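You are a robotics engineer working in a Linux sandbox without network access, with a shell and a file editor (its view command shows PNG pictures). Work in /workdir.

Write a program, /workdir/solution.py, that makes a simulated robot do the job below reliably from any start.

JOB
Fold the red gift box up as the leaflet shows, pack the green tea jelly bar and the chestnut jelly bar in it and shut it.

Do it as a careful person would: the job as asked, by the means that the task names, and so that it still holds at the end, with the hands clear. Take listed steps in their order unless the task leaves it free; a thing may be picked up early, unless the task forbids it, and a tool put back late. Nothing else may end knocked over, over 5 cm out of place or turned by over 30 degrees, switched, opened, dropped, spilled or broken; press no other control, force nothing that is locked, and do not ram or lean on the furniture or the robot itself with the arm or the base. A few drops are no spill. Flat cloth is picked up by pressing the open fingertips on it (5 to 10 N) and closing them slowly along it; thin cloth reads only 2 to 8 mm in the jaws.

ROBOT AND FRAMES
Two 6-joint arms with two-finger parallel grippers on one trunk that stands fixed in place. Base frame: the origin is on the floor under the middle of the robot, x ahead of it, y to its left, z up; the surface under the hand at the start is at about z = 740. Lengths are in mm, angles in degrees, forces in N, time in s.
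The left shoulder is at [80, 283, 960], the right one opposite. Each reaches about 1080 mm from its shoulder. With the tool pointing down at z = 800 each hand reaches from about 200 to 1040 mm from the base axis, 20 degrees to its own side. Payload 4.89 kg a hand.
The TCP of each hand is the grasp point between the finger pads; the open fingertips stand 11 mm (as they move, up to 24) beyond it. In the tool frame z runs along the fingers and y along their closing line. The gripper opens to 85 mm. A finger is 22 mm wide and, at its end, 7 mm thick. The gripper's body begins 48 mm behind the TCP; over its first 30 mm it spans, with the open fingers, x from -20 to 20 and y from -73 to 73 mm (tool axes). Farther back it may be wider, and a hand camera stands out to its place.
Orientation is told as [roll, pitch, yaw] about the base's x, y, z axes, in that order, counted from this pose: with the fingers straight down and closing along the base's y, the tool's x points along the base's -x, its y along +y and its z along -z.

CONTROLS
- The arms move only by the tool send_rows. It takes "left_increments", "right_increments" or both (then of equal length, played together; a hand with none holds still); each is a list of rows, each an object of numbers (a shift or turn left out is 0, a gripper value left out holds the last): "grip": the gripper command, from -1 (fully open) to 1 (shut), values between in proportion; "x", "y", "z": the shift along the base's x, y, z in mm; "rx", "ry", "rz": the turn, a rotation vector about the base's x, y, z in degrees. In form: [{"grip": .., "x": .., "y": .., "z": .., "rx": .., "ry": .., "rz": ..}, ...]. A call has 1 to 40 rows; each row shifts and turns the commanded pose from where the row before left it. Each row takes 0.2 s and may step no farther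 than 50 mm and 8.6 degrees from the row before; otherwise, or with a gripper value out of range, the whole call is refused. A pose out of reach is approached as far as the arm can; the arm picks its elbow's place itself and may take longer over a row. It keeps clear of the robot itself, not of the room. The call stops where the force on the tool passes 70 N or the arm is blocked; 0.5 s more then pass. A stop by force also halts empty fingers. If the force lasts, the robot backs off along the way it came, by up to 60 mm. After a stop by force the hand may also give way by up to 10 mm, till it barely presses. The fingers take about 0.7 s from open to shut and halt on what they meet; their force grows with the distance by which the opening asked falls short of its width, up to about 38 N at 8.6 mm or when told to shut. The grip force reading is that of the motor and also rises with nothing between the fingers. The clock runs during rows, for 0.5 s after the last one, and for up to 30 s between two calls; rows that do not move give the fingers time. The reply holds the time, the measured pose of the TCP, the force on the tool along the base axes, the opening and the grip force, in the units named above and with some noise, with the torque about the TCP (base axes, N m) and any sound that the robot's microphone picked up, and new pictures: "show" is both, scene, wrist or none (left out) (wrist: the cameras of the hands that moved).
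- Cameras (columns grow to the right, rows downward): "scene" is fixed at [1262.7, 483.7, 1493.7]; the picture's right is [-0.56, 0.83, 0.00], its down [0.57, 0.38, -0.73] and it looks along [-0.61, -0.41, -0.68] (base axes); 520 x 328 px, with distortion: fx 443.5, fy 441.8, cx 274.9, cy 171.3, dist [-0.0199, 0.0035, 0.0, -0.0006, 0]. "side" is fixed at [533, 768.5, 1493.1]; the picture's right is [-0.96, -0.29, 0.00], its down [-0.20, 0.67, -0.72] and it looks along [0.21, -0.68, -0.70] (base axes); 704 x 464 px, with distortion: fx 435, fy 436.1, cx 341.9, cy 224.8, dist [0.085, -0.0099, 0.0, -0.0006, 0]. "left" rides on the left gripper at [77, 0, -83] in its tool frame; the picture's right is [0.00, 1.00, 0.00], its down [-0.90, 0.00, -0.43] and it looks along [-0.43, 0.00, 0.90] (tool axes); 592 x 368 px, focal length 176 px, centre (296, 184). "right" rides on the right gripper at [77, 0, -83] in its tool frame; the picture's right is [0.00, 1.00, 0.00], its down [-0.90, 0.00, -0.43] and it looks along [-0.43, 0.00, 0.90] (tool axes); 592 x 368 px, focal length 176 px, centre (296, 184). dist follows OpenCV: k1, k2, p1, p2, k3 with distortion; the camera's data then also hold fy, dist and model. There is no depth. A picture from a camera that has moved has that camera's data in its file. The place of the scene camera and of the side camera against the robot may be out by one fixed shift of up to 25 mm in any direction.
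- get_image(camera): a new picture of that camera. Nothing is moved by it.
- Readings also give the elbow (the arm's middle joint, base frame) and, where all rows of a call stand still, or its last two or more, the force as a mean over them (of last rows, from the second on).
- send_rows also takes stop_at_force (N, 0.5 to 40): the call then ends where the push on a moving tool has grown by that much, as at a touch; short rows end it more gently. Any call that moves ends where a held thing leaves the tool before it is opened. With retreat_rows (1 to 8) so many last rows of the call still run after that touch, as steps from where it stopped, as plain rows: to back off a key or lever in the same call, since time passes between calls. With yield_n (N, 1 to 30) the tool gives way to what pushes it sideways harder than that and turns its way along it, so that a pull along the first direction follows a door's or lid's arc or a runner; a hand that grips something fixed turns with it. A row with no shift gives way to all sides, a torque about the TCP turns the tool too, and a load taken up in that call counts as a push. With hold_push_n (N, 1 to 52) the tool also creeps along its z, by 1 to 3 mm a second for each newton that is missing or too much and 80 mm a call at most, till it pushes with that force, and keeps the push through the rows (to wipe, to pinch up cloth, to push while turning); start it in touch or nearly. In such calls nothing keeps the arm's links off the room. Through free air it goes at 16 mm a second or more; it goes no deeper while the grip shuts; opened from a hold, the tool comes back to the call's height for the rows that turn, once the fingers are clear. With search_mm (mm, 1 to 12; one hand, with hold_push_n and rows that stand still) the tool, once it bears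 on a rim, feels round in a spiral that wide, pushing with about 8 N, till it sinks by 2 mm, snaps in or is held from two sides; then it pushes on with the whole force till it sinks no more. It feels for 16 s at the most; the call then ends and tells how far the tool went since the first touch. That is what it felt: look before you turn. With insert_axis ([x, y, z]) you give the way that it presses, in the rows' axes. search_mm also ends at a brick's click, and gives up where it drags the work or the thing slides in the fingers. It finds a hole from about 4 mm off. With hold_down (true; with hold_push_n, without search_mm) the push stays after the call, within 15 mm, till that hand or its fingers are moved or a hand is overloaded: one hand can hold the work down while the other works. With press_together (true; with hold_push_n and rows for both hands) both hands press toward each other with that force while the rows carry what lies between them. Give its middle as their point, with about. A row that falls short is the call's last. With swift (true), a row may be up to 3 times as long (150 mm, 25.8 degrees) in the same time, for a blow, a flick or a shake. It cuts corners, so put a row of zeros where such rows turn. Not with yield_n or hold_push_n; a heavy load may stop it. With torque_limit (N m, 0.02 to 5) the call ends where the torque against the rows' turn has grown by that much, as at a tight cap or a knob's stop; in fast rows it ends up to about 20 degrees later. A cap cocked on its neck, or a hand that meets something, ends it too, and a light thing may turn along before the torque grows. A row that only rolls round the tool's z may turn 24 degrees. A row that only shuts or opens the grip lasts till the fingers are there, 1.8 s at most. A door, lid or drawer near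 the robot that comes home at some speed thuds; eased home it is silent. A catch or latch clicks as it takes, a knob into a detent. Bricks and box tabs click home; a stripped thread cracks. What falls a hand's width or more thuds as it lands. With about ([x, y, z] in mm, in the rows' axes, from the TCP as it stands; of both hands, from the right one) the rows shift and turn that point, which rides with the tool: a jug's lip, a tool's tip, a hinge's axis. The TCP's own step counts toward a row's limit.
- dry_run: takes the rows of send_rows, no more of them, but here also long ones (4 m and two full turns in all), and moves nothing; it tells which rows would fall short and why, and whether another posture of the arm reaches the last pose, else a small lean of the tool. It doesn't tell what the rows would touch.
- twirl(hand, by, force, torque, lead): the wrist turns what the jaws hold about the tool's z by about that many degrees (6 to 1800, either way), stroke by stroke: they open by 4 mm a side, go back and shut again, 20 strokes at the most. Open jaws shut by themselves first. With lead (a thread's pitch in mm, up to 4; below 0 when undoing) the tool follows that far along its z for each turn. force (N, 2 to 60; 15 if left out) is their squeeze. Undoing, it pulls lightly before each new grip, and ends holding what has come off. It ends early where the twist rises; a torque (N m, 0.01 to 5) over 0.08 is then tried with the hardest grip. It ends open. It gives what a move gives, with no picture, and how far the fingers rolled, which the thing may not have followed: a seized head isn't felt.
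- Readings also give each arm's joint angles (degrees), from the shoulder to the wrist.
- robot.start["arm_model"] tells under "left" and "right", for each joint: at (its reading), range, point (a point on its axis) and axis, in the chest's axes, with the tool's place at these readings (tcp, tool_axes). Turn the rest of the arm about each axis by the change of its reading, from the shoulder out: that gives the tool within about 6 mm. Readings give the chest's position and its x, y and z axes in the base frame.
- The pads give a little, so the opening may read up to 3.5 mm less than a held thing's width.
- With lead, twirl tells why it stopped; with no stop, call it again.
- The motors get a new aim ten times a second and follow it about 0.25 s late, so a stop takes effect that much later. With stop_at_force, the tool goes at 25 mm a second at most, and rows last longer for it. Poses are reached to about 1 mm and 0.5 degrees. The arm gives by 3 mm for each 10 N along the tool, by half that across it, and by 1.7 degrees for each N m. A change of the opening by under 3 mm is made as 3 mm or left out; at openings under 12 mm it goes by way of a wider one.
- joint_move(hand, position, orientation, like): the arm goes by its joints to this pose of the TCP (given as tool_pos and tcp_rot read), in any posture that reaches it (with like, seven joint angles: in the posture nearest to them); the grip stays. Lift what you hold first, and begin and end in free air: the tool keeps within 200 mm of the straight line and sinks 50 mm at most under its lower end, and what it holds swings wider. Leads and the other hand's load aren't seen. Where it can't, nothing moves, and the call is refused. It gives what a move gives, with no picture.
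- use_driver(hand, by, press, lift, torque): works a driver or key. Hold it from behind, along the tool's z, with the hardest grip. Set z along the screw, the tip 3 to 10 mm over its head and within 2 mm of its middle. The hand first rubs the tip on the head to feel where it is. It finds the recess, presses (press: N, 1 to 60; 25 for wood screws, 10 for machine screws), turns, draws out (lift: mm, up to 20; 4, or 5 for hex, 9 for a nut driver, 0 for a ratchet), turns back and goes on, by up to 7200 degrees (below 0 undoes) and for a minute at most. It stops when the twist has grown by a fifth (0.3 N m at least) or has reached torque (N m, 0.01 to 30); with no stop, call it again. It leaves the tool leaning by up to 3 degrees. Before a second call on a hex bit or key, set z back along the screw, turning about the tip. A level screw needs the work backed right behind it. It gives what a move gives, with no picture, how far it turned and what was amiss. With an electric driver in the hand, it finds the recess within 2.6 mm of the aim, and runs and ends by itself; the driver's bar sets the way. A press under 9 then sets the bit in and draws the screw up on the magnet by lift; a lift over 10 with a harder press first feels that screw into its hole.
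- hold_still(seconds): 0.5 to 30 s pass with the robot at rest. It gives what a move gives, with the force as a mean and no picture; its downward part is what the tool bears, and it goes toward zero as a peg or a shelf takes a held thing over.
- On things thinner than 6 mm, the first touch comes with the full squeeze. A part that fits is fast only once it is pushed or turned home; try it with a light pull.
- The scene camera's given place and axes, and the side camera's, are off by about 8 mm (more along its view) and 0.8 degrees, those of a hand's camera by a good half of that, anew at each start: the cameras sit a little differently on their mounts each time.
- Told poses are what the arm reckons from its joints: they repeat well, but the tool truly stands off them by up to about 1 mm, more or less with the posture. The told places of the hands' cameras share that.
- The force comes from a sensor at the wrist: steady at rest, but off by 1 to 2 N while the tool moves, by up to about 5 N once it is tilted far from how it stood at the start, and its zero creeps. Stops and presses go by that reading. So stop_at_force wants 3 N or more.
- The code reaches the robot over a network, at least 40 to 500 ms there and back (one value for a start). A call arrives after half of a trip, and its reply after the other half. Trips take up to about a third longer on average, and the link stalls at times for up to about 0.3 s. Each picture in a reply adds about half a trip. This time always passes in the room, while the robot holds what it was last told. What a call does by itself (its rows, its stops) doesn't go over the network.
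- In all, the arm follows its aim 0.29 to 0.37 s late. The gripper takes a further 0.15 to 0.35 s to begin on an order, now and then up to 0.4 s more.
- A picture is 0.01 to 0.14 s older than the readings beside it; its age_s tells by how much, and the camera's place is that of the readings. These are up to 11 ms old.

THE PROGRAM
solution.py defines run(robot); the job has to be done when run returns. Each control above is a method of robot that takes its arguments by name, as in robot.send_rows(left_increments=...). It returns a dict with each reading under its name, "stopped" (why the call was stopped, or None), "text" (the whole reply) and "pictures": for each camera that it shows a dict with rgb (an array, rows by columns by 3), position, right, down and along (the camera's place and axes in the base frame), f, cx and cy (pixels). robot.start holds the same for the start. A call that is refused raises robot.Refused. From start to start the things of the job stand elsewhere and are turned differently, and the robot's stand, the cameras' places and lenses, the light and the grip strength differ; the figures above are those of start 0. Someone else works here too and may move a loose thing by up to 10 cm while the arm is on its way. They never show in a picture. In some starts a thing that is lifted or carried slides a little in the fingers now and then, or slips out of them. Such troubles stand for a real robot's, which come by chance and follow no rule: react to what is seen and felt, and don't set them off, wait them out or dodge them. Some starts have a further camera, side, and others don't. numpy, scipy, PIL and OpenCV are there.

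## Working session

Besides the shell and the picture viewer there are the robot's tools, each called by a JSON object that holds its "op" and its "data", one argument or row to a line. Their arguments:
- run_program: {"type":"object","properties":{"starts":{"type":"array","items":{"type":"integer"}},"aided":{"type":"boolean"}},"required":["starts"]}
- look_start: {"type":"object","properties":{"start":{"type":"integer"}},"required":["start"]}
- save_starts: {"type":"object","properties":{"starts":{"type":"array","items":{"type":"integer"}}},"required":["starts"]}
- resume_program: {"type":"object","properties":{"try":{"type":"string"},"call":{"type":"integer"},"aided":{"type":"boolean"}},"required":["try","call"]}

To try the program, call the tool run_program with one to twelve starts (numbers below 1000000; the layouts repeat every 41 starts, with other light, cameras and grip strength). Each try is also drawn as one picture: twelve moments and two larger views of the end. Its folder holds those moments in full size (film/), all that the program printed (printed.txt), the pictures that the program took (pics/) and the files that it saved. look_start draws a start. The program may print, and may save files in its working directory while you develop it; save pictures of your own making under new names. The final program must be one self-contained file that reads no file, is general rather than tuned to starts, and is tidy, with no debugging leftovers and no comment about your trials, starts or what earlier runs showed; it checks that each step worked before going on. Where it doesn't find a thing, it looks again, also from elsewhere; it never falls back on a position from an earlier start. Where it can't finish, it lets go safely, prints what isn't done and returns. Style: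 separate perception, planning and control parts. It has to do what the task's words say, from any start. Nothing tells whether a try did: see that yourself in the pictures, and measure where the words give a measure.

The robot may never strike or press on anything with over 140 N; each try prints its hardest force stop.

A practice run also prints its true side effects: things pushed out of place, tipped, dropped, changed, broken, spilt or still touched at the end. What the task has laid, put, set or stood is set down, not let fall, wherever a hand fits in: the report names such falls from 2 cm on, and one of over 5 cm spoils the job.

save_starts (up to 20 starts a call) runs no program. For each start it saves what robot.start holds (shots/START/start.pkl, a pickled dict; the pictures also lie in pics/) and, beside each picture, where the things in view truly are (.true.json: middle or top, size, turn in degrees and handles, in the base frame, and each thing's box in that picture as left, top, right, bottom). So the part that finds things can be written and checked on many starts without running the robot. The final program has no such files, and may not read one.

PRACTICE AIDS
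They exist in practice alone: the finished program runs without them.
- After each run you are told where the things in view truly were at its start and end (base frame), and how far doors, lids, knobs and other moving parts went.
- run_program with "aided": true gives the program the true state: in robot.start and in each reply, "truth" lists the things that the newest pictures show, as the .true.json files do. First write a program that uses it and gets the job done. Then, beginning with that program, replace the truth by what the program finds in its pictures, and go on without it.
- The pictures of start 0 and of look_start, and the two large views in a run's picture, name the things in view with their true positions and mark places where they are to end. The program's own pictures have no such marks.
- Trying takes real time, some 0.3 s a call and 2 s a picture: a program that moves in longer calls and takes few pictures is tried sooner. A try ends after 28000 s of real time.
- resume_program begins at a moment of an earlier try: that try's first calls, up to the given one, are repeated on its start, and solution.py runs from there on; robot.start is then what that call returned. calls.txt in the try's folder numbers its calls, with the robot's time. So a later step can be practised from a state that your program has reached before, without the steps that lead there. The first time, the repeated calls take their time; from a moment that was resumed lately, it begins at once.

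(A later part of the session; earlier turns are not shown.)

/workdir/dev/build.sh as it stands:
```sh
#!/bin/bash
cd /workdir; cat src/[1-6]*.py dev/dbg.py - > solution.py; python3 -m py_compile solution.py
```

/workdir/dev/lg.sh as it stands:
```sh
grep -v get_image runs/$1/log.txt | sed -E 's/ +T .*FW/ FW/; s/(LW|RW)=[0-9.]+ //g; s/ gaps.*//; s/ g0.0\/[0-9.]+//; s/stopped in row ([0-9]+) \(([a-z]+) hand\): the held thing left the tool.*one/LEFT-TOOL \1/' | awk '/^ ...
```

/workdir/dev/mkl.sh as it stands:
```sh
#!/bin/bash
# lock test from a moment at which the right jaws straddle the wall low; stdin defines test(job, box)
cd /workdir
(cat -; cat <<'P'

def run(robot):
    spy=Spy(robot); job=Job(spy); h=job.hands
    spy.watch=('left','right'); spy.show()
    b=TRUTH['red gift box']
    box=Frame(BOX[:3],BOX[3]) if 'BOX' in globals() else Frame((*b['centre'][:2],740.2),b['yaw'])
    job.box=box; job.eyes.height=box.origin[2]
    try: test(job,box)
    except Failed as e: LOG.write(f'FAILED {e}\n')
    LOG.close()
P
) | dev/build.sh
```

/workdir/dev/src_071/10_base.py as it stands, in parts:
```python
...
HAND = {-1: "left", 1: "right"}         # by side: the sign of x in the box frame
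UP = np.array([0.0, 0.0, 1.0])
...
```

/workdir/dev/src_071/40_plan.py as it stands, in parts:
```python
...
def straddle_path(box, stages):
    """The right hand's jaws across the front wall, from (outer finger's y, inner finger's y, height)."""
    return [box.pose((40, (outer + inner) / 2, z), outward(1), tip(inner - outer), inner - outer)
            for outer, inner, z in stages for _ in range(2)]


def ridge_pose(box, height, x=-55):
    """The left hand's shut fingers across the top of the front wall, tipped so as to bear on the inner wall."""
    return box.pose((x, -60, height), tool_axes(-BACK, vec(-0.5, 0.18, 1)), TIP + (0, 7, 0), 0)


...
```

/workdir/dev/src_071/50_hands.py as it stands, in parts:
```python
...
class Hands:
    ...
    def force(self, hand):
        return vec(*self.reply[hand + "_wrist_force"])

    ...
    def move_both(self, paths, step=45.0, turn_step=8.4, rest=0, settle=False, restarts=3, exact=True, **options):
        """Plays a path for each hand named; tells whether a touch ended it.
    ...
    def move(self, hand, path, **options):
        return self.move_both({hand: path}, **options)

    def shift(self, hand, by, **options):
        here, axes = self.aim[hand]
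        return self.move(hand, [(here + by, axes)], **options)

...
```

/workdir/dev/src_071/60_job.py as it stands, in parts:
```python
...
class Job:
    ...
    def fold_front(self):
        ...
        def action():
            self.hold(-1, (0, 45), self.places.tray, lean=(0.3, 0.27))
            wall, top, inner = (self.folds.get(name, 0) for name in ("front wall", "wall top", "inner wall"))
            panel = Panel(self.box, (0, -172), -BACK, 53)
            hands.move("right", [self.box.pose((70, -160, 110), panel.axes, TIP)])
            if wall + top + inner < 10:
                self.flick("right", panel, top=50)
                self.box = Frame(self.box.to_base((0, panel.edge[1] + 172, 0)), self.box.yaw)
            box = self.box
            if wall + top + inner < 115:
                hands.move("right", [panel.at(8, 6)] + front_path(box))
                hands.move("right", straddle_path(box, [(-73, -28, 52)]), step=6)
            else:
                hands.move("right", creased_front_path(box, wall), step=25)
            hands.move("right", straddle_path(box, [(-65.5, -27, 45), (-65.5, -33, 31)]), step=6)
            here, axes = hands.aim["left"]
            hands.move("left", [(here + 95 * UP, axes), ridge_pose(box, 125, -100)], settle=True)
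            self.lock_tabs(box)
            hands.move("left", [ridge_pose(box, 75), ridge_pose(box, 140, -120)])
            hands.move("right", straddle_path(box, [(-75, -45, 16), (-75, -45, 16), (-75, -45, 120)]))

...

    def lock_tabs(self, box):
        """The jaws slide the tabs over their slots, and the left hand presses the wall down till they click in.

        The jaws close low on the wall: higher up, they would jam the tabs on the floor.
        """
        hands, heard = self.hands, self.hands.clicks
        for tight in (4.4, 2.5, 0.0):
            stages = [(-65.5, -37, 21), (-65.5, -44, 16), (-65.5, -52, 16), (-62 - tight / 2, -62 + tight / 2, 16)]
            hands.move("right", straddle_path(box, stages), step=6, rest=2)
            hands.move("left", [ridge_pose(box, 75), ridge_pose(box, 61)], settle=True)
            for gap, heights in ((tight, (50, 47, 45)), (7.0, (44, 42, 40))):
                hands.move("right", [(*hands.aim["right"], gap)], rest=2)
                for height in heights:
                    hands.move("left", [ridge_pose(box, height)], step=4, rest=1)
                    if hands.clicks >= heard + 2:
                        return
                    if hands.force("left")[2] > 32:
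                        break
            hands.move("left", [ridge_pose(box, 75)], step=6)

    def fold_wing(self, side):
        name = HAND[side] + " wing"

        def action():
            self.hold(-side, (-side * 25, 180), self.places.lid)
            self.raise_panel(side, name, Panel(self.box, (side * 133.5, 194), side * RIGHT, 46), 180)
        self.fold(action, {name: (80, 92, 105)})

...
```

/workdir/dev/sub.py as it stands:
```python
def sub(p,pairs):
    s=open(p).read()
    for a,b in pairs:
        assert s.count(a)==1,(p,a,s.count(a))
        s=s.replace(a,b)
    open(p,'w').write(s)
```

{"op": "resume_program", "data": {
  "try": "071_start3009",
  "call": 159,
  "aided": true
}}

```text
start 3009: the program ran to its end; ended at 363 s after 4 calls; force stops 0; side effects: gift box front is still touched; gift box inner is still touched; picture: runs/075_start3009/film.png
truly, at the start (base frame, mm): red gift box middle [652.0, -103.0, 741.0], turned 175.0 degrees; green tea jelly bar middle [778.0, 272.0, 751.0], turned -6.0 degrees; red gift box inside top [652.0, -104.0, 742.0], turned 175.0 degrees; chestnut jelly bar middle [565.0, -388.0, 753.0], turned -122.0 degrees; red gift box inner wall middle [666.0, 43.0, 741.0], turned to -0.0 degrees (shut 90.0, open 0.0); red gift box lid middle [636.0, -280.0, 741.0], turned to 0.0 degrees (shut 90.0, open 0.0); red gift box lid flap middle [628.0, -363.0, 741.0], turned to -0.1 degrees (shut 90.0, open 0.0); red gift box wall top middle [664.0, 15.0, 741.0], turned to -0.0 degrees (shut 90.0, open 0.0); red gift box right lid wing middle [529.0, -274.0, 741.0], turned to 0.0 degrees (shut 90.0, open 0.0); red gift box front wall middle [661.0, -13.0, 741.0], turned to -0.0 degrees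 (shut 90.0, open 0.0); red gift box left lid wing middle [742.0, -294.0, 741.0], turned to 0.0 degrees (shut 90.0, open 0.0); red gift box back wall middle [644.0, -194.0, 741.0], turned to -0.0 degrees (shut 90.0, open 0.0); red gift box right front ear middle [545.0, -1.0, 741.0], turned to 0.0 degrees (shut 90.0, open 0.0); red gift box right back ear middle [528.0, -182.0, 741.0], turned to 0.0 degrees (shut 90.0, open 0.0); red gift box left front ear middle [777.0, -23.0, 741.0], turned to -0.0 degrees (shut 90.0, open 0.0); red gift box left back ear middle [760.0, -204.0, 741.0], turned to 0.0 degrees (shut 90.0, open 0.0)
truly, at the end (base frame, mm): red gift box middle [587.0, -6.0, 741.0], turned -91.0 degrees; green tea jelly bar middle [778.0, 272.0, 751.0], turned -6.0 degrees; red gift box inside top [588.0, -6.0, 742.0], turned -91.0 degrees; chestnut jelly bar middle [564.0, -480.0, 751.0], turned -90.0 degrees; red gift box right front ear middle [524.0, -68.0, 768.0], turned to 89.8 degrees (shut 90.0, open 0.0); red gift box inner wall middle [527.0, -5.0, 770.0], turned to 119.4 degrees (shut 90.0, open 0.0); red gift box front wall middle [523.0, -5.0, 767.0], turned to 90.2 degrees (shut 90.0, open 0.0); red gift box wall top middle [525.0, -5.0, 794.0], turned to 60.4 degrees (shut 90.0, open 0.0); red gift box right side middle [586.0, -98.0, 767.0], turned to 88.3 degrees (shut 90.0, open 0.0); red gift box left side middle [588.0, 86.0, 767.0], turned to 88.3 degrees (shut 90.0, open 0.0); red gift box right back ear middle [649.0, -70.0, 768.0], turned to 89.8 degrees (shut 90.0, open 0.0); red gift box left back ear middle [651.0, 58.0, 768.0], turned to 88.6 degrees (shut 90.0, open 0.0); red gift box back wall middle [678.0, -7.0, 741.0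], turned to -0.1 degrees (shut 90.0, open 0.0); red gift box lid middle [765.0, -8.0, 741.0], turned to 0.1 degrees (shut 90.0, open 0.0); red gift box right lid wing middle [767.0, -115.0, 741.0], turned to 0.1 degrees (shut 90.0, open 0.0); red gift box left lid wing middle [769.0, 100.0, 741.0], turned to 0.2 degrees (shut 90.0, open 0.0)
truly, parts that move: red gift box inner wall turns from 90 (shut) to 0 (open) degrees: -0 at the start, -0 to 125.1 on the way, 119.4 at the end; red gift box lid turns from 90 (shut) to 0 (open) degrees: 0 at the start, -0.1 to 0.1 on the way, 0.1 at the end; red gift box lid flap turns from 90 (shut) to 0 (open) degrees: -0.1 at the start, -0.1 to -0.1 on the way, -0.1 at the end; red gift box wall top turns from 90 (shut) to 0 (open) degrees: -0 at the start, -0 to 73.5 on the way, 60.4 at the end; red gift box right lid wing turns from 90 (shut) to 0 (open) degrees: 0 at the start, 0 to 0.1 on the way, 0.1 at the end; red gift box front wall turns from 90 (shut) to 0 (open) degrees: -0 at the start, -0 to 90.5 on the way, 90.2 at the end; red gift box left lid wing turns from 90 (shut) to 0 (open) degrees: 0 at the start, 0 to 0.2 on the way, 0.2 at the end; red gift box back wall turns from 90 (shut) to 0 (open) degrees: -0 at the start, -0.4 to -0 on the way, -0.1 at the end
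clock: 360.6
left_tool_pos: [530.8, 57.1, 838.8]
left_tcp_rot: [-26.8, 8.1, -4.9]
left_wrist_force: [0.6, -2.1, -1.8]
left_mean force: [0.56, -1.96, -1.6]
left_moment: [0.2, 0.13, -0.1]
left_finger_gap: 0.0
left_grip_force: 21.6
right_tool_pos: [524.4, -42.3, 780.0]
right_tcp_rot: [0.1, 0.0, 89.5]
right_wrist_force: [0.1, -0.7, 0.3]
right_mean force: [0.26, -0.27, 0.19]
right_moment: [0.06, 0.02, -0.01]
right_finger_gap: 6.5
right_grip_force: 11.3
T LF=89.8 RF=89.8 LB=88.6 RB=89.8 LS=88.3 RS=88.3 FW=90.2 WT=60.4 IW=119.4 BW=-0.1 LID=0.1 LW=0.2 RW=0.1 tab y=-59.96 z=3.00 ([587.0, -6.0, 741.0], -91.0)
left [-51.5 -61.   77.3] 0.0
right [ 37.4 -62.   15.5] 6.5
```

{"op": "resume_program", "data": {
  "try": "071_start3009",
  "call": 165,
  "aided": true
}}

```text
start 3009: the program ran to its end; ended at 372 s after 4 calls; force stops 0; side effects: gift box roll is still touched; gift box inner is still touched; picture: runs/076_start3009/film.png
truly, at the start (base frame, mm): red gift box middle [652.0, -103.0, 741.0], turned 175.0 degrees; green tea jelly bar middle [778.0, 272.0, 751.0], turned -6.0 degrees; red gift box inside top [652.0, -104.0, 742.0], turned 175.0 degrees; chestnut jelly bar middle [565.0, -388.0, 753.0], turned -122.0 degrees; red gift box inner wall middle [666.0, 43.0, 741.0], turned to -0.0 degrees (shut 90.0, open 0.0); red gift box lid middle [636.0, -280.0, 741.0], turned to 0.0 degrees (shut 90.0, open 0.0); red gift box lid flap middle [628.0, -363.0, 741.0], turned to -0.1 degrees (shut 90.0, open 0.0); red gift box wall top middle [664.0, 15.0, 741.0], turned to -0.0 degrees (shut 90.0, open 0.0); red gift box right lid wing middle [529.0, -274.0, 741.0], turned to 0.0 degrees (shut 90.0, open 0.0); red gift box front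 wall middle [661.0, -13.0, 741.0], turned to -0.0 degrees (shut 90.0, open 0.0); red gift box left lid wing middle [742.0, -294.0, 741.0], turned to 0.0 degrees (shut 90.0, open 0.0); red gift box back wall middle [644.0, -194.0, 741.0], turned to -0.0 degrees (shut 90.0, open 0.0); red gift box right front ear middle [545.0, -1.0, 741.0], turned to 0.0 degrees (shut 90.0, open 0.0); red gift box right back ear middle [528.0, -182.0, 741.0], turned to 0.0 degrees (shut 90.0, open 0.0); red gift box left front ear middle [777.0, -23.0, 741.0], turned to -0.0 degrees (shut 90.0, open 0.0); red gift box left back ear middle [760.0, -204.0, 741.0], turned to 0.0 degrees (shut 90.0, open 0.0)
truly, at the end (base frame, mm): red gift box middle [587.0, -6.0, 741.0], turned -91.0 degrees; green tea jelly bar middle [778.0, 272.0, 751.0], turned -6.0 degrees; red gift box inside top [588.0, -6.0, 742.0], turned -91.0 degrees; chestnut jelly bar middle [564.0, -480.0, 751.0], turned -90.0 degrees; red gift box right front ear middle [524.0, -68.0, 767.0], turned to 90.0 degrees (shut 90.0, open 0.0); red gift box inner wall middle [528.0, -5.0, 769.0], turned to 105.5 degrees (shut 90.0, open 0.0); red gift box front wall middle [522.0, -5.0, 767.0], turned to 90.5 degrees (shut 90.0, open 0.0); red gift box wall top middle [525.0, -5.0, 794.0], turned to 73.1 degrees (shut 90.0, open 0.0); red gift box left side middle [588.0, 85.0, 767.0], turned to 88.8 degrees (shut 90.0, open 0.0); red gift box right side middle [586.0, -98.0, 767.0], turned to 88.8 degrees (shut 90.0, open 0.0); red gift box right back ear middle [648.0, -71.0, 767.0], turned to 89.8 degrees (shut 90.0, open 0.0); red gift box left back ear middle [651.0, 57.0, 767.0], turned to 88.5 degrees (shut 90.0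, open 0.0); red gift box back wall middle [678.0, -8.0, 741.0], turned to -0.0 degrees (shut 90.0, open 0.0); red gift box lid middle [765.0, -9.0, 741.0], turned to -0.0 degrees (shut 90.0, open 0.0); red gift box left lid wing middle [769.0, 98.0, 741.0], turned to 0.2 degrees (shut 90.0, open 0.0); red gift box right lid wing middle [766.0, -116.0, 741.0], turned to 0.1 degrees (shut 90.0, open 0.0)
truly, parts that move: red gift box inner wall turns from 90 (shut) to 0 (open) degrees: -0 at the start, -0 to 119.4 on the way, 105.5 at the end; red gift box lid turns from 90 (shut) to 0 (open) degrees: 0 at the start, 0 to 0.1 on the way, -0 at the end; red gift box lid flap turns from 90 (shut) to 0 (open) degrees: -0.1 at the start, -0.1 to -0.1 on the way, -0.1 at the end; red gift box wall top turns from 90 (shut) to 0 (open) degrees: -0 at the start, -0 to 73.1 on the way, 73.1 at the end; red gift box right lid wing turns from 90 (shut) to 0 (open) degrees: 0 at the start, 0 to 0.1 on the way, 0.1 at the end; red gift box front wall turns from 90 (shut) to 0 (open) degrees: -0 at the start, -0 to 90.5 on the way, 90.5 at the end; red gift box left lid wing turns from 90 (shut) to 0 (open) degrees: 0 at the start, 0 to 0.2 on the way, 0.2 at the end; red gift box back wall turns from 90 (shut) to 0 (open) degrees: -0 at the start, -0.1 to -0 on the way, -0 at the end
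clock: 369.9
left_tool_pos: [531.4, 57.0, 816.9]
left_tcp_rot: [-27.1, 7.9, -5.0]
left_wrist_force: [-1.4, 0.6, 17.6]
left_mean force: [-1.97, 0.71, 18.14]
left_moment: [0.17, 0.17, -0.08]
left_finger_gap: 0.0
left_grip_force: 21.5
right_tool_pos: [524.5, -42.3, 779.9]
right_tcp_rot: [0.0, 0.0, 89.4]
right_wrist_force: [1.5, -0.6, 0.2]
right_mean force: [1.62, -0.46, -0.39]
right_moment: [0.09, -0.06, -0.02]
right_finger_gap: 7.6
right_grip_force: 0.5
T RF=90.0 LB=88.5 RB=89.8 LS=88.8 RS=88.8 FW=90.5 WT=73.1 IW=105.5 BW=-0.0 LID=-0.0 LW=0.2 RW=0.1 tab y=-58.43 z=1.97 ([587.0, -6.0, 741.0], -91.0)
left [-51.3 -60.4  55.5] 0.0
right [ 37.4 -61.9  15.4] 7.6
```

{"op": "resume_program", "data": {
  "try": "071_start3009",
  "call": 181,
  "aided": true
}}

```text
start 3009: the program ran to its end; ended at 399 s after 4 calls; force stops 0; side effects: gift box front is still touched; gift box inner is still touched; picture: runs/077_start3009/film.png
truly, at the start (base frame, mm): red gift box middle [652.0, -103.0, 741.0], turned 175.0 degrees; green tea jelly bar middle [778.0, 272.0, 751.0], turned -6.0 degrees; red gift box inside top [652.0, -104.0, 742.0], turned 175.0 degrees; chestnut jelly bar middle [565.0, -388.0, 753.0], turned -122.0 degrees; red gift box inner wall middle [666.0, 43.0, 741.0], turned to -0.0 degrees (shut 90.0, open 0.0); red gift box lid middle [636.0, -280.0, 741.0], turned to 0.0 degrees (shut 90.0, open 0.0); red gift box lid flap middle [628.0, -363.0, 741.0], turned to -0.1 degrees (shut 90.0, open 0.0); red gift box wall top middle [664.0, 15.0, 741.0], turned to -0.0 degrees (shut 90.0, open 0.0); red gift box right lid wing middle [529.0, -274.0, 741.0], turned to 0.0 degrees (shut 90.0, open 0.0); red gift box front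 wall middle [661.0, -13.0, 741.0], turned to -0.0 degrees (shut 90.0, open 0.0); red gift box left lid wing middle [742.0, -294.0, 741.0], turned to 0.0 degrees (shut 90.0, open 0.0); red gift box back wall middle [644.0, -194.0, 741.0], turned to -0.0 degrees (shut 90.0, open 0.0); red gift box right front ear middle [545.0, -1.0, 741.0], turned to 0.0 degrees (shut 90.0, open 0.0); red gift box right back ear middle [528.0, -182.0, 741.0], turned to 0.0 degrees (shut 90.0, open 0.0); red gift box left front ear middle [777.0, -23.0, 741.0], turned to -0.0 degrees (shut 90.0, open 0.0); red gift box left back ear middle [760.0, -204.0, 741.0], turned to 0.0 degrees (shut 90.0, open 0.0)
truly, at the end (base frame, mm): red gift box middle [587.0, -7.0, 741.0], turned -91.0 degrees; green tea jelly bar middle [778.0, 272.0, 751.0], turned -6.0 degrees; red gift box inside top [588.0, -7.0, 742.0], turned -91.0 degrees; chestnut jelly bar middle [564.0, -480.0, 751.0], turned -90.0 degrees; red gift box right front ear middle [523.0, -68.0, 767.0], turned to 89.6 degrees (shut 90.0, open 0.0); red gift box inner wall middle [527.0, -6.0, 769.0], turned to 109.7 degrees (shut 90.0, open 0.0); red gift box front wall middle [522.0, -6.0, 767.0], turned to 89.8 degrees (shut 90.0, open 0.0); red gift box wall top middle [524.0, -6.0, 794.0], turned to 69.6 degrees (shut 90.0, open 0.0); red gift box right side middle [585.0, -98.0, 767.0], turned to 88.6 degrees (shut 90.0, open 0.0); red gift box right back ear middle [648.0, -71.0, 767.0], turned to 89.6 degrees (shut 90.0, open 0.0); red gift box left side middle [588.0, 85.0, 767.0], turned to 88.6 degrees (shut 90.0, open 0.0); red gift box left back ear middle [650.0, 56.0, 767.0], turned to 88.4 degrees (shut 90.0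, open 0.0); red gift box back wall middle [677.0, -8.0, 741.0], turned to -0.0 degrees (shut 90.0, open 0.0); red gift box lid middle [764.0, -9.0, 741.0], turned to 0.0 degrees (shut 90.0, open 0.0); red gift box right lid wing middle [766.0, -116.0, 741.0], turned to 0.1 degrees (shut 90.0, open 0.0); red gift box left lid wing middle [769.0, 98.0, 741.0], turned to 0.1 degrees (shut 90.0, open 0.0)
truly, parts that move: red gift box inner wall turns from 90 (shut) to 0 (open) degrees: -0 at the start, -0 to 119.7 on the way, 109.7 at the end; red gift box lid turns from 90 (shut) to 0 (open) degrees: 0 at the start, 0 to 0.1 on the way, 0 at the end; red gift box lid flap turns from 90 (shut) to 0 (open) degrees: -0.1 at the start, -0.1 to -0.1 on the way, -0.1 at the end; red gift box wall top turns from 90 (shut) to 0 (open) degrees: -0 at the start, -0 to 73.2 on the way, 69.6 at the end; red gift box right lid wing turns from 90 (shut) to 0 (open) degrees: 0 at the start, 0 to 0.1 on the way, 0.1 at the end; red gift box front wall turns from 90 (shut) to 0 (open) degrees: -0 at the start, -0 to 90.5 on the way, 89.8 at the end; red gift box left lid wing turns from 90 (shut) to 0 (open) degrees: 0 at the start, 0 to 0.2 on the way, 0.1 at the end; red gift box back wall turns from 90 (shut) to 0 (open) degrees: -0 at the start, -0.2 to -0 on the way, -0 at the end
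clock: 396.6
left_tool_pos: [531.1, 121.9, 904.3]
left_tcp_rot: [-26.9, 8.0, -4.3]
left_wrist_force: [-0.2, -1.7, -0.8]
left_moment: [0.19, 0.02, -0.05]
left_finger_gap: 0.0
left_grip_force: 20.9
right_tool_pos: [523.7, -43.4, 780.0]
right_tcp_rot: [0.2, 0.0, 89.3]
right_wrist_force: [0.0, -0.3, 0.6]
right_moment: [0.0, -0.01, -0.03]
right_finger_gap: 6.8
right_grip_force: 1.4
T RF=89.6 LB=88.4 RB=89.6 LS=88.6 RS=88.6 FW=89.8 WT=69.7 IW=109.7 BW=-0.0 LID=0.0 LW=0.1 RW=0.1 tab y=-59.27 z=2.31 ([587.0, -7.0, 741.0], -91.0)
left [-117.2  -61.7  142.8] 0.0
right [ 37.5 -62.7  15.5] 6.8
```

```bash
cd /workdir; dev/mkl.sh <<'E'
BOX=(586.9,-3.6,740.2,-90.9)
def test(job,box):
    h=job.hands
    h.move("left", [ridge_pose(box, 75), ridge_pose(box, 61)], settle=True)
    for z in (50,47):
        h.move("left", [ridge_pose(box, z)], step=4, rest=1)
    for i in range(4):
        h.shift("right", -2*UP, rest=1)
        if h.clicks>=2: break
    if h.clicks<2:
        for z in (45,43,41):
            h.move("left", [ridge_pose(box, z)], step=4, rest=1)
E
```

```text
(no output)
```

{"op": "resume_program", "data": {
  "try": "071_start3009",
  "call": 159,
  "aided": true
}}

```text
start 3009: the program ran to its end; ended at 385 s after 32 calls; force stops 0; side effects: gift box front is still touched; gift box roll is still touched; gift box inner is still touched; picture: runs/078_start3009/film.png
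truly, at the start (base frame, mm): red gift box middle [652.0, -103.0, 741.0], turned 175.0 degrees; green tea jelly bar middle [778.0, 272.0, 751.0], turned -6.0 degrees; red gift box inside top [652.0, -104.0, 742.0], turned 175.0 degrees; chestnut jelly bar middle [565.0, -388.0, 753.0], turned -122.0 degrees; red gift box inner wall middle [666.0, 43.0, 741.0], turned to -0.0 degrees (shut 90.0, open 0.0); red gift box lid middle [636.0, -280.0, 741.0], turned to 0.0 degrees (shut 90.0, open 0.0); red gift box lid flap middle [628.0, -363.0, 741.0], turned to -0.1 degrees (shut 90.0, open 0.0); red gift box wall top middle [664.0, 15.0, 741.0], turned to -0.0 degrees (shut 90.0, open 0.0); red gift box right lid wing middle [529.0, -274.0, 741.0], turned to 0.0 degrees (shut 90.0, open 0.0); red gift box front wall middle [661.0, -13.0, 741.0], turned to -0.0 degrees (shut 90.0, open 0.0); red gift box left lid wing middle [742.0, -294.0, 741.0], turned to 0.0 degrees (shut 90.0, open 0.0); red gift box back wall middle [644.0, -194.0, 741.0], turned to -0.0 degrees (shut 90.0, open 0.0); red gift box right front ear middle [545.0, -1.0, 741.0], turned to 0.0 degrees (shut 90.0, open 0.0); red gift box right back ear middle [528.0, -182.0, 741.0], turned to 0.0 degrees (shut 90.0, open 0.0); red gift box left front ear middle [777.0, -23.0, 741.0], turned to -0.0 degrees (shut 90.0, open 0.0); red gift box left back ear middle [760.0, -204.0, 741.0], turned to 0.0 degrees (shut 90.0, open 0.0)
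truly, at the end (base frame, mm): red gift box middle [587.0, -6.0, 741.0], turned -91.0 degrees; green tea jelly bar middle [778.0, 272.0, 751.0], turned -6.0 degrees; red gift box inside top [589.0, -6.0, 742.0], turned -91.0 degrees; chestnut jelly bar middle [564.0, -480.0, 751.0], turned -90.0 degrees; red gift box right front ear middle [524.0, -67.0, 767.0], turned to 89.8 degrees (shut 90.0, open 0.0); red gift box inner wall middle [527.0, -5.0, 767.0], turned to 89.8 degrees (shut 90.0, open 0.0); red gift box front wall middle [523.0, -5.0, 767.0], turned to 90.3 degrees (shut 90.0, open 0.0); red gift box wall top middle [525.0, -5.0, 793.0], turned to 90.7 degrees (shut 90.0, open 0.0); red gift box left side middle [588.0, 85.0, 767.0], turned to 89.3 degrees (shut 90.0, open 0.0); red gift box right side middle [586.0, -97.0, 767.0], turned to 89.3 degrees (shut 90.0, open 0.0); red gift box left back ear middle [651.0, 57.0, 768.0], turned to 88.5 degrees (shut 90.0, open 0.0); red gift box right back ear middle [649.0, -70.0, 768.0], turned to 89.8 degrees (shut 90.0, open 0.0); red gift box back wall middle [678.0, -7.0, 742.0], turned to -0.6 degrees (shut 90.0, open 0.0); red gift box lid middle [765.0, -8.0, 741.0], turned to 0.0 degrees (shut 90.0, open 0.0); red gift box left lid wing middle [770.0, 99.0, 741.0], turned to 0.1 degrees (shut 90.0, open 0.0); red gift box right lid wing middle [767.0, -115.0, 741.0], turned to 0.1 degrees (shut 90.0, open 0.0)
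truly, parts that move: red gift box inner wall turns from 90 (shut) to 0 (open) degrees: -0 at the start, -0 to 119.4 on the way, 89.8 at the end; red gift box lid turns from 90 (shut) to 0 (open) degrees: 0 at the start, 0 to 0.1 on the way, 0 at the end; red gift box lid flap turns from 90 (shut) to 0 (open) degrees: -0.1 at the start, -0.1 to -0 on the way, 0 at the end; red gift box wall top turns from 90 (shut) to 0 (open) degrees: -0 at the start, -0 to 90.7 on the way, 90.7 at the end; red gift box right lid wing turns from 90 (shut) to 0 (open) degrees: 0 at the start, 0 to 0.1 on the way, 0.1 at the end; red gift box front wall turns from 90 (shut) to 0 (open) degrees: -0 at the start, -0 to 90.4 on the way, 90.3 at the end; red gift box left lid wing turns from 90 (shut) to 0 (open) degrees: 0 at the start, 0 to 0.2 on the way, 0.1 at the end; red gift box back wall turns from 90 (shut) to 0 (open) degrees: -0 at the start, -0.6 to -0 on the way, -0.6 at the end
```

```bash
cd /workdir; dev/lg.sh 078_start3009 | cut -c1-230
```

```text
 FW=90.2 WT=60.4 IW=119.4 tab y=-59.96 z=3.00 [587.0, -6.0, 741.0] -91.0
3 t=363.3 l[4] [531.3, 56.3, 825.7] F[0.3, -1.4, -0.2] (r F[0.2, -0.3, 0.0])  FW=90.2 WT=60.4 IW=119.4 tab y=-59.96 z=3.00 [587.0, -6.0, 741.0] -91.0
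6 t=366.0 l[4] [531.8, 56.8, 817.8] F[-2.2, -0.4, 8.2] (r F[1.4, 0.4, 0.4])  FW=90.4 WT=60.7 IW=119.1 tab y=-59.94 z=2.97 [587.0, -6.0, 741.0] -91.0
9 t=368.3 l[2] [531.9, 56.8, 817.4] F[-3.4, -0.6, 14.6] (r F[1.4, -0.1, 0.0])  FW=90.4 WT=61.5 IW=118.4 tab y=-60.00 z=2.90 [587.0, -6.0, 741.0] -91.0
12 t=370.5 (l F[-2.4, -0.8, 14.1]) r[2] [524.4, -42.3, 779.8] F[0.5, -1.1, 4.7] g6.5/11.7  FW=90.4 WT=63.6 IW=116.3 tab y=-59.92 z=2.74 [587.0, -6.0, 741.0] -91.0
15 t=372.8 (l F[-1.5, -0.5, 12.8]) r[2] [524.5, -42.3, 779.5] F[-1.1, -1.6, 9.8] g6.5/11.9  FW=90.3 WT=68.8 IW=111.3 tab y=-59.92 z=2.33 [587.0, -6.0, 741.0] -91.0
18 t=375.3 (l F[-0.8, -0.7, 12.1]) r[2] [524.5, -42.3, 779.1] F[-1.8, -2.3, 11.7] g6.5/11.4  FW=90.3 WT=73.4 IW=106.9 tab y=-59.98 z=1.96 [587.0, -6.0, 741.0] -91.0
21 t=377.6 (l F[-0.6, -0.7, 10.3]) r[2] [524.3, -42.6, 778.1] F[-1.0, -0.3, 14.2] g6.5/12.1  FW=90.1 WT=83.4 IW=97.1 tab y=-59.99 z=1.12 [587.0, -6.0, 741.0] -91.0
24 t=379.8 l[2] [532.6, 56.8, 815.5] F[-0.3, -1.2, 14.5] (r F[-0.5, -0.2, 13.6]) heard: click, click FW=90.1 WT=88.0 IW=92.6 tab y=-60.05 z=0.72 [587.0, -6.0, 741.0] -91.0
27 t=382.1 l[2] [532.8, 56.9, 815.2] F[-1.3, -0.9, 19.6] (r F[0.4, -0.2, 13.0])  FW=90.3 WT=89.3 IW=91.2 tab y=-59.96 z=0.59 [587.0, -6.0, 741.0] -91.0
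30 t=384.4 l[2] [532.7, 56.9, 815.1] F[-1.2, -0.5, 22.3] (r F[0.2, -0.8, 12.4])  FW=90.3 WT=90.5 IW=90.0 tab y=-59.96 z=0.48 [587.0, -6.0, 741.0] -91.0
```

```bash
cd /workdir; cat dev/sub.py; python - <<'E'
import re
p='src/60_job.py'; s=open(p).read()
a=s.index("    def lock_tabs(self, box):"); b=s.index("    def fold_wing(self, side):")
s=s[:a]+'''    def lock_tabs(self, box):
        """The jaws hold the tabs over their slots, and both hands take the inner wall down till they click in.

        The jaws close low on the wall: higher up, they would jam the tabs on the floor.
        """
        hands, heard = self.hands, self.hands.clicks
        for gap in (3.0, 2.0, 4.0, 1.0):
            outer, inner = -62 - gap / 2, -62 + gap / 2
            stages = [(-65.5, -37, 21), (-65.5, -44, 16), (-65.5, -52, 16), (outer, inner, 16)]
            hands.move("right", straddle_path(box, stages), step=6, rest=2)
            if hands.gap("right") > 8.5:    # more than the three layers of card
                continue
            hands.move("left", [ridge_pose(box, 75), ridge_pose(box, 61)], settle=True)
            for ridge, jaws in ((50, 16), (47, 14), (46, 11), (45, 8), (44, 6), (42, 4), (40, 3)):
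                position, axes, _ = straddle_path(box, [(outer, inner, jaws)])[0]
                hands.move_both({"left": [ridge_pose(box, ridge)], "right": [(position, axes)]}, step=4, rest=1)
                if hands.clicks >= heard + 2:
                    return
                if max(hands.force(hand)[2] for hand in HAND.values()) > 32:
                    break
            hands.move("left", [ridge_pose(box, 75)], step=6)

'''+s[b:]
s=s.replace('''straddle_path(box, [(-75, -45, 16), (-75, -45, 16), (-75, -45, 120)]))''','''straddle_path(box, [(-75, -45, 16), (-105, -40, 16), (-105, -25, 16), (-105, -25, 120)]))''')
open(p,'w').write(s)
E
awk 'length>120' src/*.py
dev/mkl.sh <<'E'
BOX=(586.9,-3.6,740.2,-90.9)
def test(job,box):
    h=job.hands
    job.lock_tabs(box)
    h.move("left", [ridge_pose(box, 75), ridge_pose(box, 140, -120)])
    h.move("right", straddle_path(box, [(-75, -45, 16), (-105, -40, 16), (-105, -25, 16), (-105, -25, 120)]))
E
dev/lg.sh 070_start1019 | awk '/== 6/{p=1} /== 7/{p=0} p' | sed -n 12,22p | cut -c1-190
```

```text
def sub(p,pairs):
    s=open(p).read()
    for a,b in pairs:
        assert s.count(a)==1,(p,a,s.count(a))
        s=s.replace(a,b)
    open(p,'w').write(s)
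            hands.move("right", straddle_path(box, [(-75, -45, 16), (-105, -40, 16), (-105, -25, 16), (-105, -25, 120)]))
147 t=308.1 (l F[-3.3, 1.8, 24.0]) r[6] [463.5, 0.0, 763.8] F[0.1, 0.7, 0.3] stopped in row 6 (right hand): F
148 t=310.0 (l F[-1.8, 1.4, 23.1]) r[5] [470.3, 0.5, 763.8] F[-8.9, -0.2, 5.5] 
149 t=312.5 (l F[1.0, 0.6, 22.7]) r[8] [490.3, -0.3, 804.5] F[-4.1, 1.0, 1.7] 
150 t=314.2 (l F[0.6, 0.5, 23.2]) r[4] [461.6, 0.2, 769.4] F[-0.4, 0.6, 0.1] 
151 t=322.9 (l F[1.1, 0.5, 22.8]) r[39] [601.6, -40.1, 825.5] F[0.3, 1.4, 1.5] g46.4/0.3 
152 t=324.3 (l F[1.1, 0.6, 22.9]) r[3] [602.6, -40.0, 814.9] F[0.9, 1.0, 2.0] g46.8/1.1 
153 t=326.6 (l F[-0.3, -0.1, 25.4]) r[7] [604.2, -39.9, 795.0] F[0.1, 0.6, 1.9] g31.2/0.4 
154 t=330.6 l[16] [597.5, 103.4, 884.9] F[0.4, 0.1, 0.1] (r F[-0.2, 0.4, 2.1]) 
155 t=333.7 (l F[0.3, 0.0, -0.1]) r[11] [591.9, -39.9, 781.5] F[1.2, 0.5, 1.7] g14.0/21.9 
156 t=335.6 l[5] [596.5, 57.9, 826.3] F[1.2, 0.7, 0.1] (r F[0.7, 1.2, 2.0]) 
157 t=337.1 (l F[1.0, 0.7, 0.0]) r[3] [591.6, -39.8, 781.5] F[0.6, 1.3, 2.0] g14.0/21.1 
```

{"op": "resume_program", "data": {
  "try": "071_start3009",
  "call": 148,
  "aided": true
}}

```text
start 3009: the program ran to its end; ended at 365 s after 26 calls; force stops 0; side effects: none; picture: runs/079_start3009/film.png
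truly, at the start (base frame, mm): red gift box middle [652.0, -103.0, 741.0], turned 175.0 degrees; green tea jelly bar middle [778.0, 272.0, 751.0], turned -6.0 degrees; red gift box inside top [652.0, -104.0, 742.0], turned 175.0 degrees; chestnut jelly bar middle [565.0, -388.0, 753.0], turned -122.0 degrees; red gift box inner wall middle [666.0, 43.0, 741.0], turned to -0.0 degrees (shut 90.0, open 0.0); red gift box lid middle [636.0, -280.0, 741.0], turned to 0.0 degrees (shut 90.0, open 0.0); red gift box lid flap middle [628.0, -363.0, 741.0], turned to -0.1 degrees (shut 90.0, open 0.0); red gift box wall top middle [664.0, 15.0, 741.0], turned to -0.0 degrees (shut 90.0, open 0.0); red gift box right lid wing middle [529.0, -274.0, 741.0], turned to 0.0 degrees (shut 90.0, open 0.0); red gift box front wall middle [661.0, -13.0, 741.0], turned to -0.0 degrees (shut 90.0, open 0.0); red gift box left lid wing middle [742.0, -294.0, 741.0], turned to 0.0 degrees (shut 90.0, open 0.0); red gift box back wall middle [644.0, -194.0, 741.0], turned to -0.0 degrees (shut 90.0, open 0.0); red gift box right front ear middle [545.0, -1.0, 741.0], turned to 0.0 degrees (shut 90.0, open 0.0); red gift box right back ear middle [528.0, -182.0, 741.0], turned to 0.0 degrees (shut 90.0, open 0.0); red gift box left front ear middle [777.0, -23.0, 741.0], turned to -0.0 degrees (shut 90.0, open 0.0); red gift box left back ear middle [760.0, -204.0, 741.0], turned to 0.0 degrees (shut 90.0, open 0.0)
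truly, at the end (base frame, mm): red gift box middle [587.0, -6.0, 741.0], turned -91.0 degrees; green tea jelly bar middle [778.0, 272.0, 751.0], turned -6.0 degrees; red gift box inside top [589.0, -6.0, 742.0], turned -91.0 degrees; chestnut jelly bar middle [564.0, -480.0, 751.0], turned -90.0 degrees; red gift box wall top middle [525.0, -4.0, 793.0], turned to 86.3 degrees (shut 90.0, open 0.0); red gift box inner wall middle [528.0, -5.0, 768.0], turned to 92.9 degrees (shut 90.0, open 0.0); red gift box front wall middle [523.0, -4.0, 767.0], turned to 89.5 degrees (shut 90.0, open 0.0); red gift box right side middle [586.0, -97.0, 767.0], turned to 89.2 degrees (shut 90.0, open 0.0); red gift box left side middle [589.0, 86.0, 767.0], turned to 89.2 degrees (shut 90.0, open 0.0); red gift box right back ear middle [649.0, -70.0, 767.0], turned to 89.7 degrees (shut 90.0, open 0.0); red gift box left back ear middle [651.0, 57.0, 767.0], turned to 88.5 degrees (shut 90.0, open 0.0); red gift box back wall middle [678.0, -7.0, 741.0], turned to -0.1 degrees (shut 90.0, open 0.0); red gift box lid middle [765.0, -9.0, 741.0], turned to 0.0 degrees (shut 90.0, open 0.0); red gift box right lid wing middle [767.0, -116.0, 741.0], turned to 0.1 degrees (shut 90.0, open 0.0); red gift box left lid wing middle [770.0, 99.0, 741.0], turned to 0.2 degrees (shut 90.0, open 0.0); red gift box lid flap middle [848.0, -10.0, 741.0], turned to -0.0 degrees (shut 90.0, open 0.0)
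truly, parts that move: red gift box inner wall turns from 90 (shut) to 0 (open) degrees: -0 at the start, -0 to 125.2 on the way, 92.9 at the end; red gift box lid turns from 90 (shut) to 0 (open) degrees: 0 at the start, 0 to 0.1 on the way, 0 at the end; red gift box lid flap turns from 90 (shut) to 0 (open) degrees: -0.1 at the start, -0.1 to -0 on the way, -0 at the end; red gift box wall top turns from 90 (shut) to 0 (open) degrees: -0 at the start, -0 to 87.7 on the way, 86.3 at the end; red gift box right lid wing turns from 90 (shut) to 0 (open) degrees: 0 at the start, 0 to 0.1 on the way, 0.1 at the end; red gift box front wall turns from 90 (shut) to 0 (open) degrees: -0 at the start, -0 to 90.5 on the way, 89.5 at the end; red gift box left lid wing turns from 90 (shut) to 0 (open) degrees: 0 at the start, 0 to 0.2 on the way, 0.2 at the end; red gift box back wall turns from 90 (shut) to 0 (open) degrees: -0 at the start, -0.9 to -0 on the way, -0.1 at the end
```

```bash
cd /workdir; dev/lg.sh 079_start3009 | cut -c1-250
```

```text
 FW=90.5 WT=54.8 IW=124.7 tab y=-59.94 z=3.39 [587.0, -6.0, 741.0] -91.0
3 t=345.1 (l F[0.6, -1.5, -0.6]) r[11] [524.4, -42.4, 780.0] F[0.7, 0.0, 0.7] g6.5/11.3  FW=90.5 WT=54.3 IW=125.2 tab y=-59.96 z=3.43 [587.0, -6.0, 742.0] -91.0
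6 t=348.0 l[5] [531.6, 56.8, 825.6] F[0.2, -1.7, 0.1] (r F[0.0, -0.2, 0.5])  FW=90.5 WT=54.5 IW=125.0 tab y=-59.95 z=3.42 [587.0, -6.0, 742.0] -91.0
9 t=350.7 l[4] [532.1, 56.9, 818.2] F[-2.0, -0.6, 9.9] r[4] [524.6, -42.8, 780.0] F[1.4, -0.2, 0.2] g6.5/11.5  FW=90.5 WT=55.0 IW=124.5 tab y=-59.93 z=3.38 [587.0, -6.0, 741.0] -91.0
12 t=353.0 l[2] [532.2, 57.0, 817.8] F[-3.1, -0.3, 16.8] r[2] [524.6, -42.8, 780.0] F[0.6, -1.1, 4.5] g6.5/11.8  FW=90.4 WT=56.0 IW=123.6 tab y=-59.97 z=3.32 [587.0, -6.0, 741.0] -91.0
15 t=355.3 l[2] [532.7, 56.9, 817.4] F[-1.9, -0.6, 16.3] r[2] [524.7, -42.8, 779.5] F[-1.4, -2.0, 10.7] g6.5/11.8  FW=90.4 WT=64.2 IW=115.8 tab y=-59.98 z=2.69 [588.0, -6.0, 741.0] -91.0
18 t=357.6 l[2] [532.9, 56.7, 815.6] F[0.9, -1.1, 15.2] r[2] [524.4, -42.7, 777.3] F[-2.9, -2.2, 12.7] g6.5/12.9 heard: click, click FW=90.2 WT=87.7 IW=92.9 tab y=-60.05 z=0.74 [588.0, -6.0, 741.0] -91.0
21 t=360.2 l[4] [532.5, 121.1, 904.4] F[0.5, -1.7, -1.0] (r F[-2.5, -3.1, 12.2])  FW=90.0 WT=87.7 IW=92.8 tab y=-59.96 z=0.75 [588.0, -6.0, 741.0] -91.0
24 t=364.1 (l F[0.6, -1.4, -0.4]) r[10] [520.9, -43.0, 872.9] F[-0.4, 0.0, 0.0] g80.4/0.0  FW=89.5 WT=86.3 IW=92.9 tab y=-58.78 z=0.93 [587.0, -6.0, 741.0] -91.0
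```

```bash
cd /workdir; python - <<'E'
import sys; sys.path.insert(0,'dev')
from sub import sub
sub('src/60_job.py',[('''            hands.move("right", straddle_path(box, [(-75, -45, 16), (-105, -40, 16), (-105, -25, 16), (-105, -25, 120)]))
''','''            apart = [(-75, -45, 16), (-105, -40, 16), (-105, -25, 16), (-105, -25, 120)]    # room for a wall that springs
            hands.move("right", straddle_path(box, apart))
''')])
E
dev/lg.sh 070_start1019 | awk '/== 6/{p=1} /== 7/{p=0} p' | sed -n 1,11p | cut -c1-190; dev/mkl.sh <<'E'
def test(job,box):
    h=job.hands
    job.lock_tabs(box)
E
```

```text
== 6 fold the front wall over and lock its tabs after call 136 t=288.4
137 t=291.8 l[7] [702.3, 4.6, 837.6] F[-0.2, 0.5, -0.5] (r F[0.3, 0.8, 0.6]) 
138 t=293.2 (l F[-0.1, 0.7, -0.4]) r[3] [706.4, -123.5, 975.8] F[0.1, 0.6, 1.5] 
  look139 [651.5  -1. ] -90.4 a=0.93 err[-0.5  0. ] 0.6 
140 t=295.1 l[3] [702.8, 5.2, 775.5] F[-0.7, -0.2, -0.7] (r F[-0.1, 0.6, 1.2]) 
141 t=297.1 l[8] [702.8, 5.5, 767.9] F[1.3, 0.4, 1.3] (r F[0.1, 0.4, 1.0]) stopped in row 7 (left hand): F
142 t=299.0 l[5] [703.1, 5.5, 766.5] F[-5.1, 2.3, 24.0] (r F[0.1, 0.5, 1.3]) 
143 t=300.4 (l F[-4.6, 1.9, 24.1]) r[3] [705.8, -123.4, 976.5] F[0.1, 0.5, 1.4] 
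  look144 [651.7  -1.1] -90.4 a=0.95 err[-0.3 -0.1] 0.6 
145 t=304.0 (l F[-3.9, 1.8, 24.0]) r[12] [491.2, -70.8, 875.0] F[0.2, 0.3, -0.6] 
146 t=306.1 (l F[-3.8, 1.5, 23.8]) r[6] [463.6, -0.4, 771.1] F[-0.1, 1.0, 0.1] 
```

{"op": "resume_program", "data": {
  "try": "070_start1019",
  "call": 155,
  "aided": true
}}

```text
start 1019: the program ran to its end; ended at 347 s after 17 calls; force stops 0; side effects: gift box front is still touched; gift box roll is still touched; gift box inner is still touched; picture: runs/080_start1019/film.png
truly, at the start (base frame, mm): red gift box middle [788.0, -79.0, 741.0], turned 165.0 degrees; green tea jelly bar middle [681.0, 324.0, 751.0], turned 137.0 degrees; red gift box inside top [788.0, -80.0, 742.0], turned 165.0 degrees; chestnut jelly bar middle [727.0, -337.0, 753.0], turned 178.0 degrees; red gift box right lid wing middle [639.0, -226.0, 741.0], turned to 0.0 degrees (shut 90.0, open 0.0); red gift box right back ear middle [653.0, -136.0, 741.0], turned to 0.0 degrees (shut 90.0, open 0.0); red gift box lid flap middle [722.0, -330.0, 741.0], turned to -0.0 degrees (shut 90.0, open 0.0); red gift box lid middle [743.0, -250.0, 741.0], turned to -0.0 degrees (shut 90.0, open 0.0); red gift box back wall middle [765.0, -166.0, 741.0], turned to -0.0 degrees (shut 90.0, open 0.0); red gift box right side middle [675.0, -49.0, 741.0], turned to -0.0 degrees (shut 90.0, open 0.0); red gift box left lid wing middle [846.0, -281.0, 741.0], turned to 0.0 degrees (shut 90.0, open 0.0); red gift box right front ear middle [699.0, 40.0, 741.0], turned to -0.0 degrees (shut 90.0, open 0.0); red gift box left back ear middle [878.0, -195.0, 741.0], turned to 0.0 degrees (shut 90.0, open 0.0)
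truly, at the end (base frame, mm): red gift box middle [651.0, -1.0, 741.0], turned -90.0 degrees; green tea jelly bar middle [681.0, 324.0, 751.0], turned 137.0 degrees; red gift box inside top [652.0, -1.0, 742.0], turned -90.0 degrees; chestnut jelly bar middle [716.0, -448.0, 751.0], turned 90.0 degrees; red gift box right front ear middle [589.0, -64.0, 767.0], turned to 89.8 degrees (shut 90.0, open 0.0); red gift box inner wall middle [591.0, -1.0, 767.0], turned to 92.7 degrees (shut 90.0, open 0.0); red gift box front wall middle [586.0, -1.0, 767.0], turned to 90.3 degrees (shut 90.0, open 0.0); red gift box wall top middle [589.0, -1.0, 793.0], turned to 87.8 degrees (shut 90.0, open 0.0); red gift box left front ear middle [588.0, 61.0, 767.0], turned to 89.8 degrees (shut 90.0, open 0.0); red gift box left side middle [651.0, 90.0, 767.0], turned to 89.2 degrees (shut 90.0, open 0.0); red gift box right side middle [651.0, -93.0, 767.0], turned to 89.2 degrees (shut 90.0, open 0.0); red gift box left back ear middle [713.0, 62.0, 767.0], turned to 89.0 degrees (shut 90.0, open 0.0); red gift box right back ear middle [714.0, -65.0, 767.0], turned to 88.6 degrees (shut 90.0, open 0.0); red gift box back wall middle [741.0, -1.0, 741.0], turned to -0.0 degrees (shut 90.0, open 0.0); red gift box lid middle [828.0, -1.0, 741.0], turned to -0.0 degrees (shut 90.0, open 0.0); red gift box left lid wing middle [832.0, 106.0, 741.0], turned to 0.2 degrees (shut 90.0, open 0.0)
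truly, parts that move: red gift box right lid wing turns from 90 (shut) to 0 (open) degrees: 0 at the start, 0 to 1 on the way, 0.8 at the end; red gift box right back ear turns from 90 (shut) to 0 (open) degrees: 0 at the start, -31.8 to 89.3 on the way, 88.6 at the end; red gift box lid flap turns from 90 (shut) to 0 (open) degrees: -0 at the start, -0.1 to -0 on the way, -0.1 at the end; red gift box lid turns from 90 (shut) to 0 (open) degrees: -0 at the start, -0.2 to 0.2 on the way, -0 at the end; red gift box back wall turns from 90 (shut) to 0 (open) degrees: -0 at the start, -0 to 0.2 on the way, -0 at the end; red gift box right side turns from 90 (shut) to 0 (open) degrees: -0 at the start, -0 to 89.8 on the way, 89.2 at the end; red gift box left lid wing turns from 90 (shut) to 0 (open) degrees: 0 at the start, 0 to 0.3 on the way, 0.2 at the end; red gift box right front ear turns from 90 (shut) to 0 (open) degrees: -0 at the start, -31.6 to 140.7 on the way, 89.8 at the end
```

```bash
cd /workdir; dev/lg.sh 080_start1019 | cut -c1-250
```

```text
 FW=89.1 WT=88.3 IW=79.4 tab y=-48.40 z=2.15 [651.0, -1.0, 741.0] -90.0
3 t=338.0 (l F[0.4, -0.1, -0.1]) r[11] [588.4, -41.2, 780.1] F[-0.1, 0.4, -0.3] g6.4/13.1  FW=90.1 WT=72.1 IW=108.1 tab y=-59.92 z=2.08 [651.0, -1.0, 741.0] -90.0
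6 t=340.4 l[5] [594.2, 58.7, 825.6] F[0.7, 1.0, -0.2] (r F[0.0, 0.5, -0.3])  FW=90.0 WT=72.2 IW=108.0 tab y=-59.92 z=2.08 [651.0, -1.0, 741.0] -90.0
9 t=342.6 l[4] [595.5, 58.2, 816.8] F[-1.1, 1.4, 6.8] r[4] [588.5, -41.3, 780.1] F[0.8, 0.0, -0.8] g6.4/12.9  FW=90.3 WT=72.4 IW=107.9 tab y=-60.00 z=2.04 [651.0, -1.0, 741.0] -90.0
12 t=344.4 l[2] [595.7, 58.2, 816.3] F[-2.0, 1.8, 11.0] r[2] [588.6, -41.3, 779.8] F[0.1, -0.3, 2.9] g6.4/13.2  FW=90.4 WT=76.4 IW=104.0 tab y=-60.00 z=1.70 [651.0, -1.0, 741.0] -90.0
15 t=346.9 l[2] [595.6, 58.4, 815.5] F[-0.3, 2.6, 11.8] r[2] [588.6, -41.4, 778.5] F[-0.8, -0.7, 7.5] g6.4/14.8 heard: click, click FW=90.3 WT=87.8 IW=92.7 tab y=-59.96 z=0.72 [651.0, -1.0, 741.0] -90.0
```

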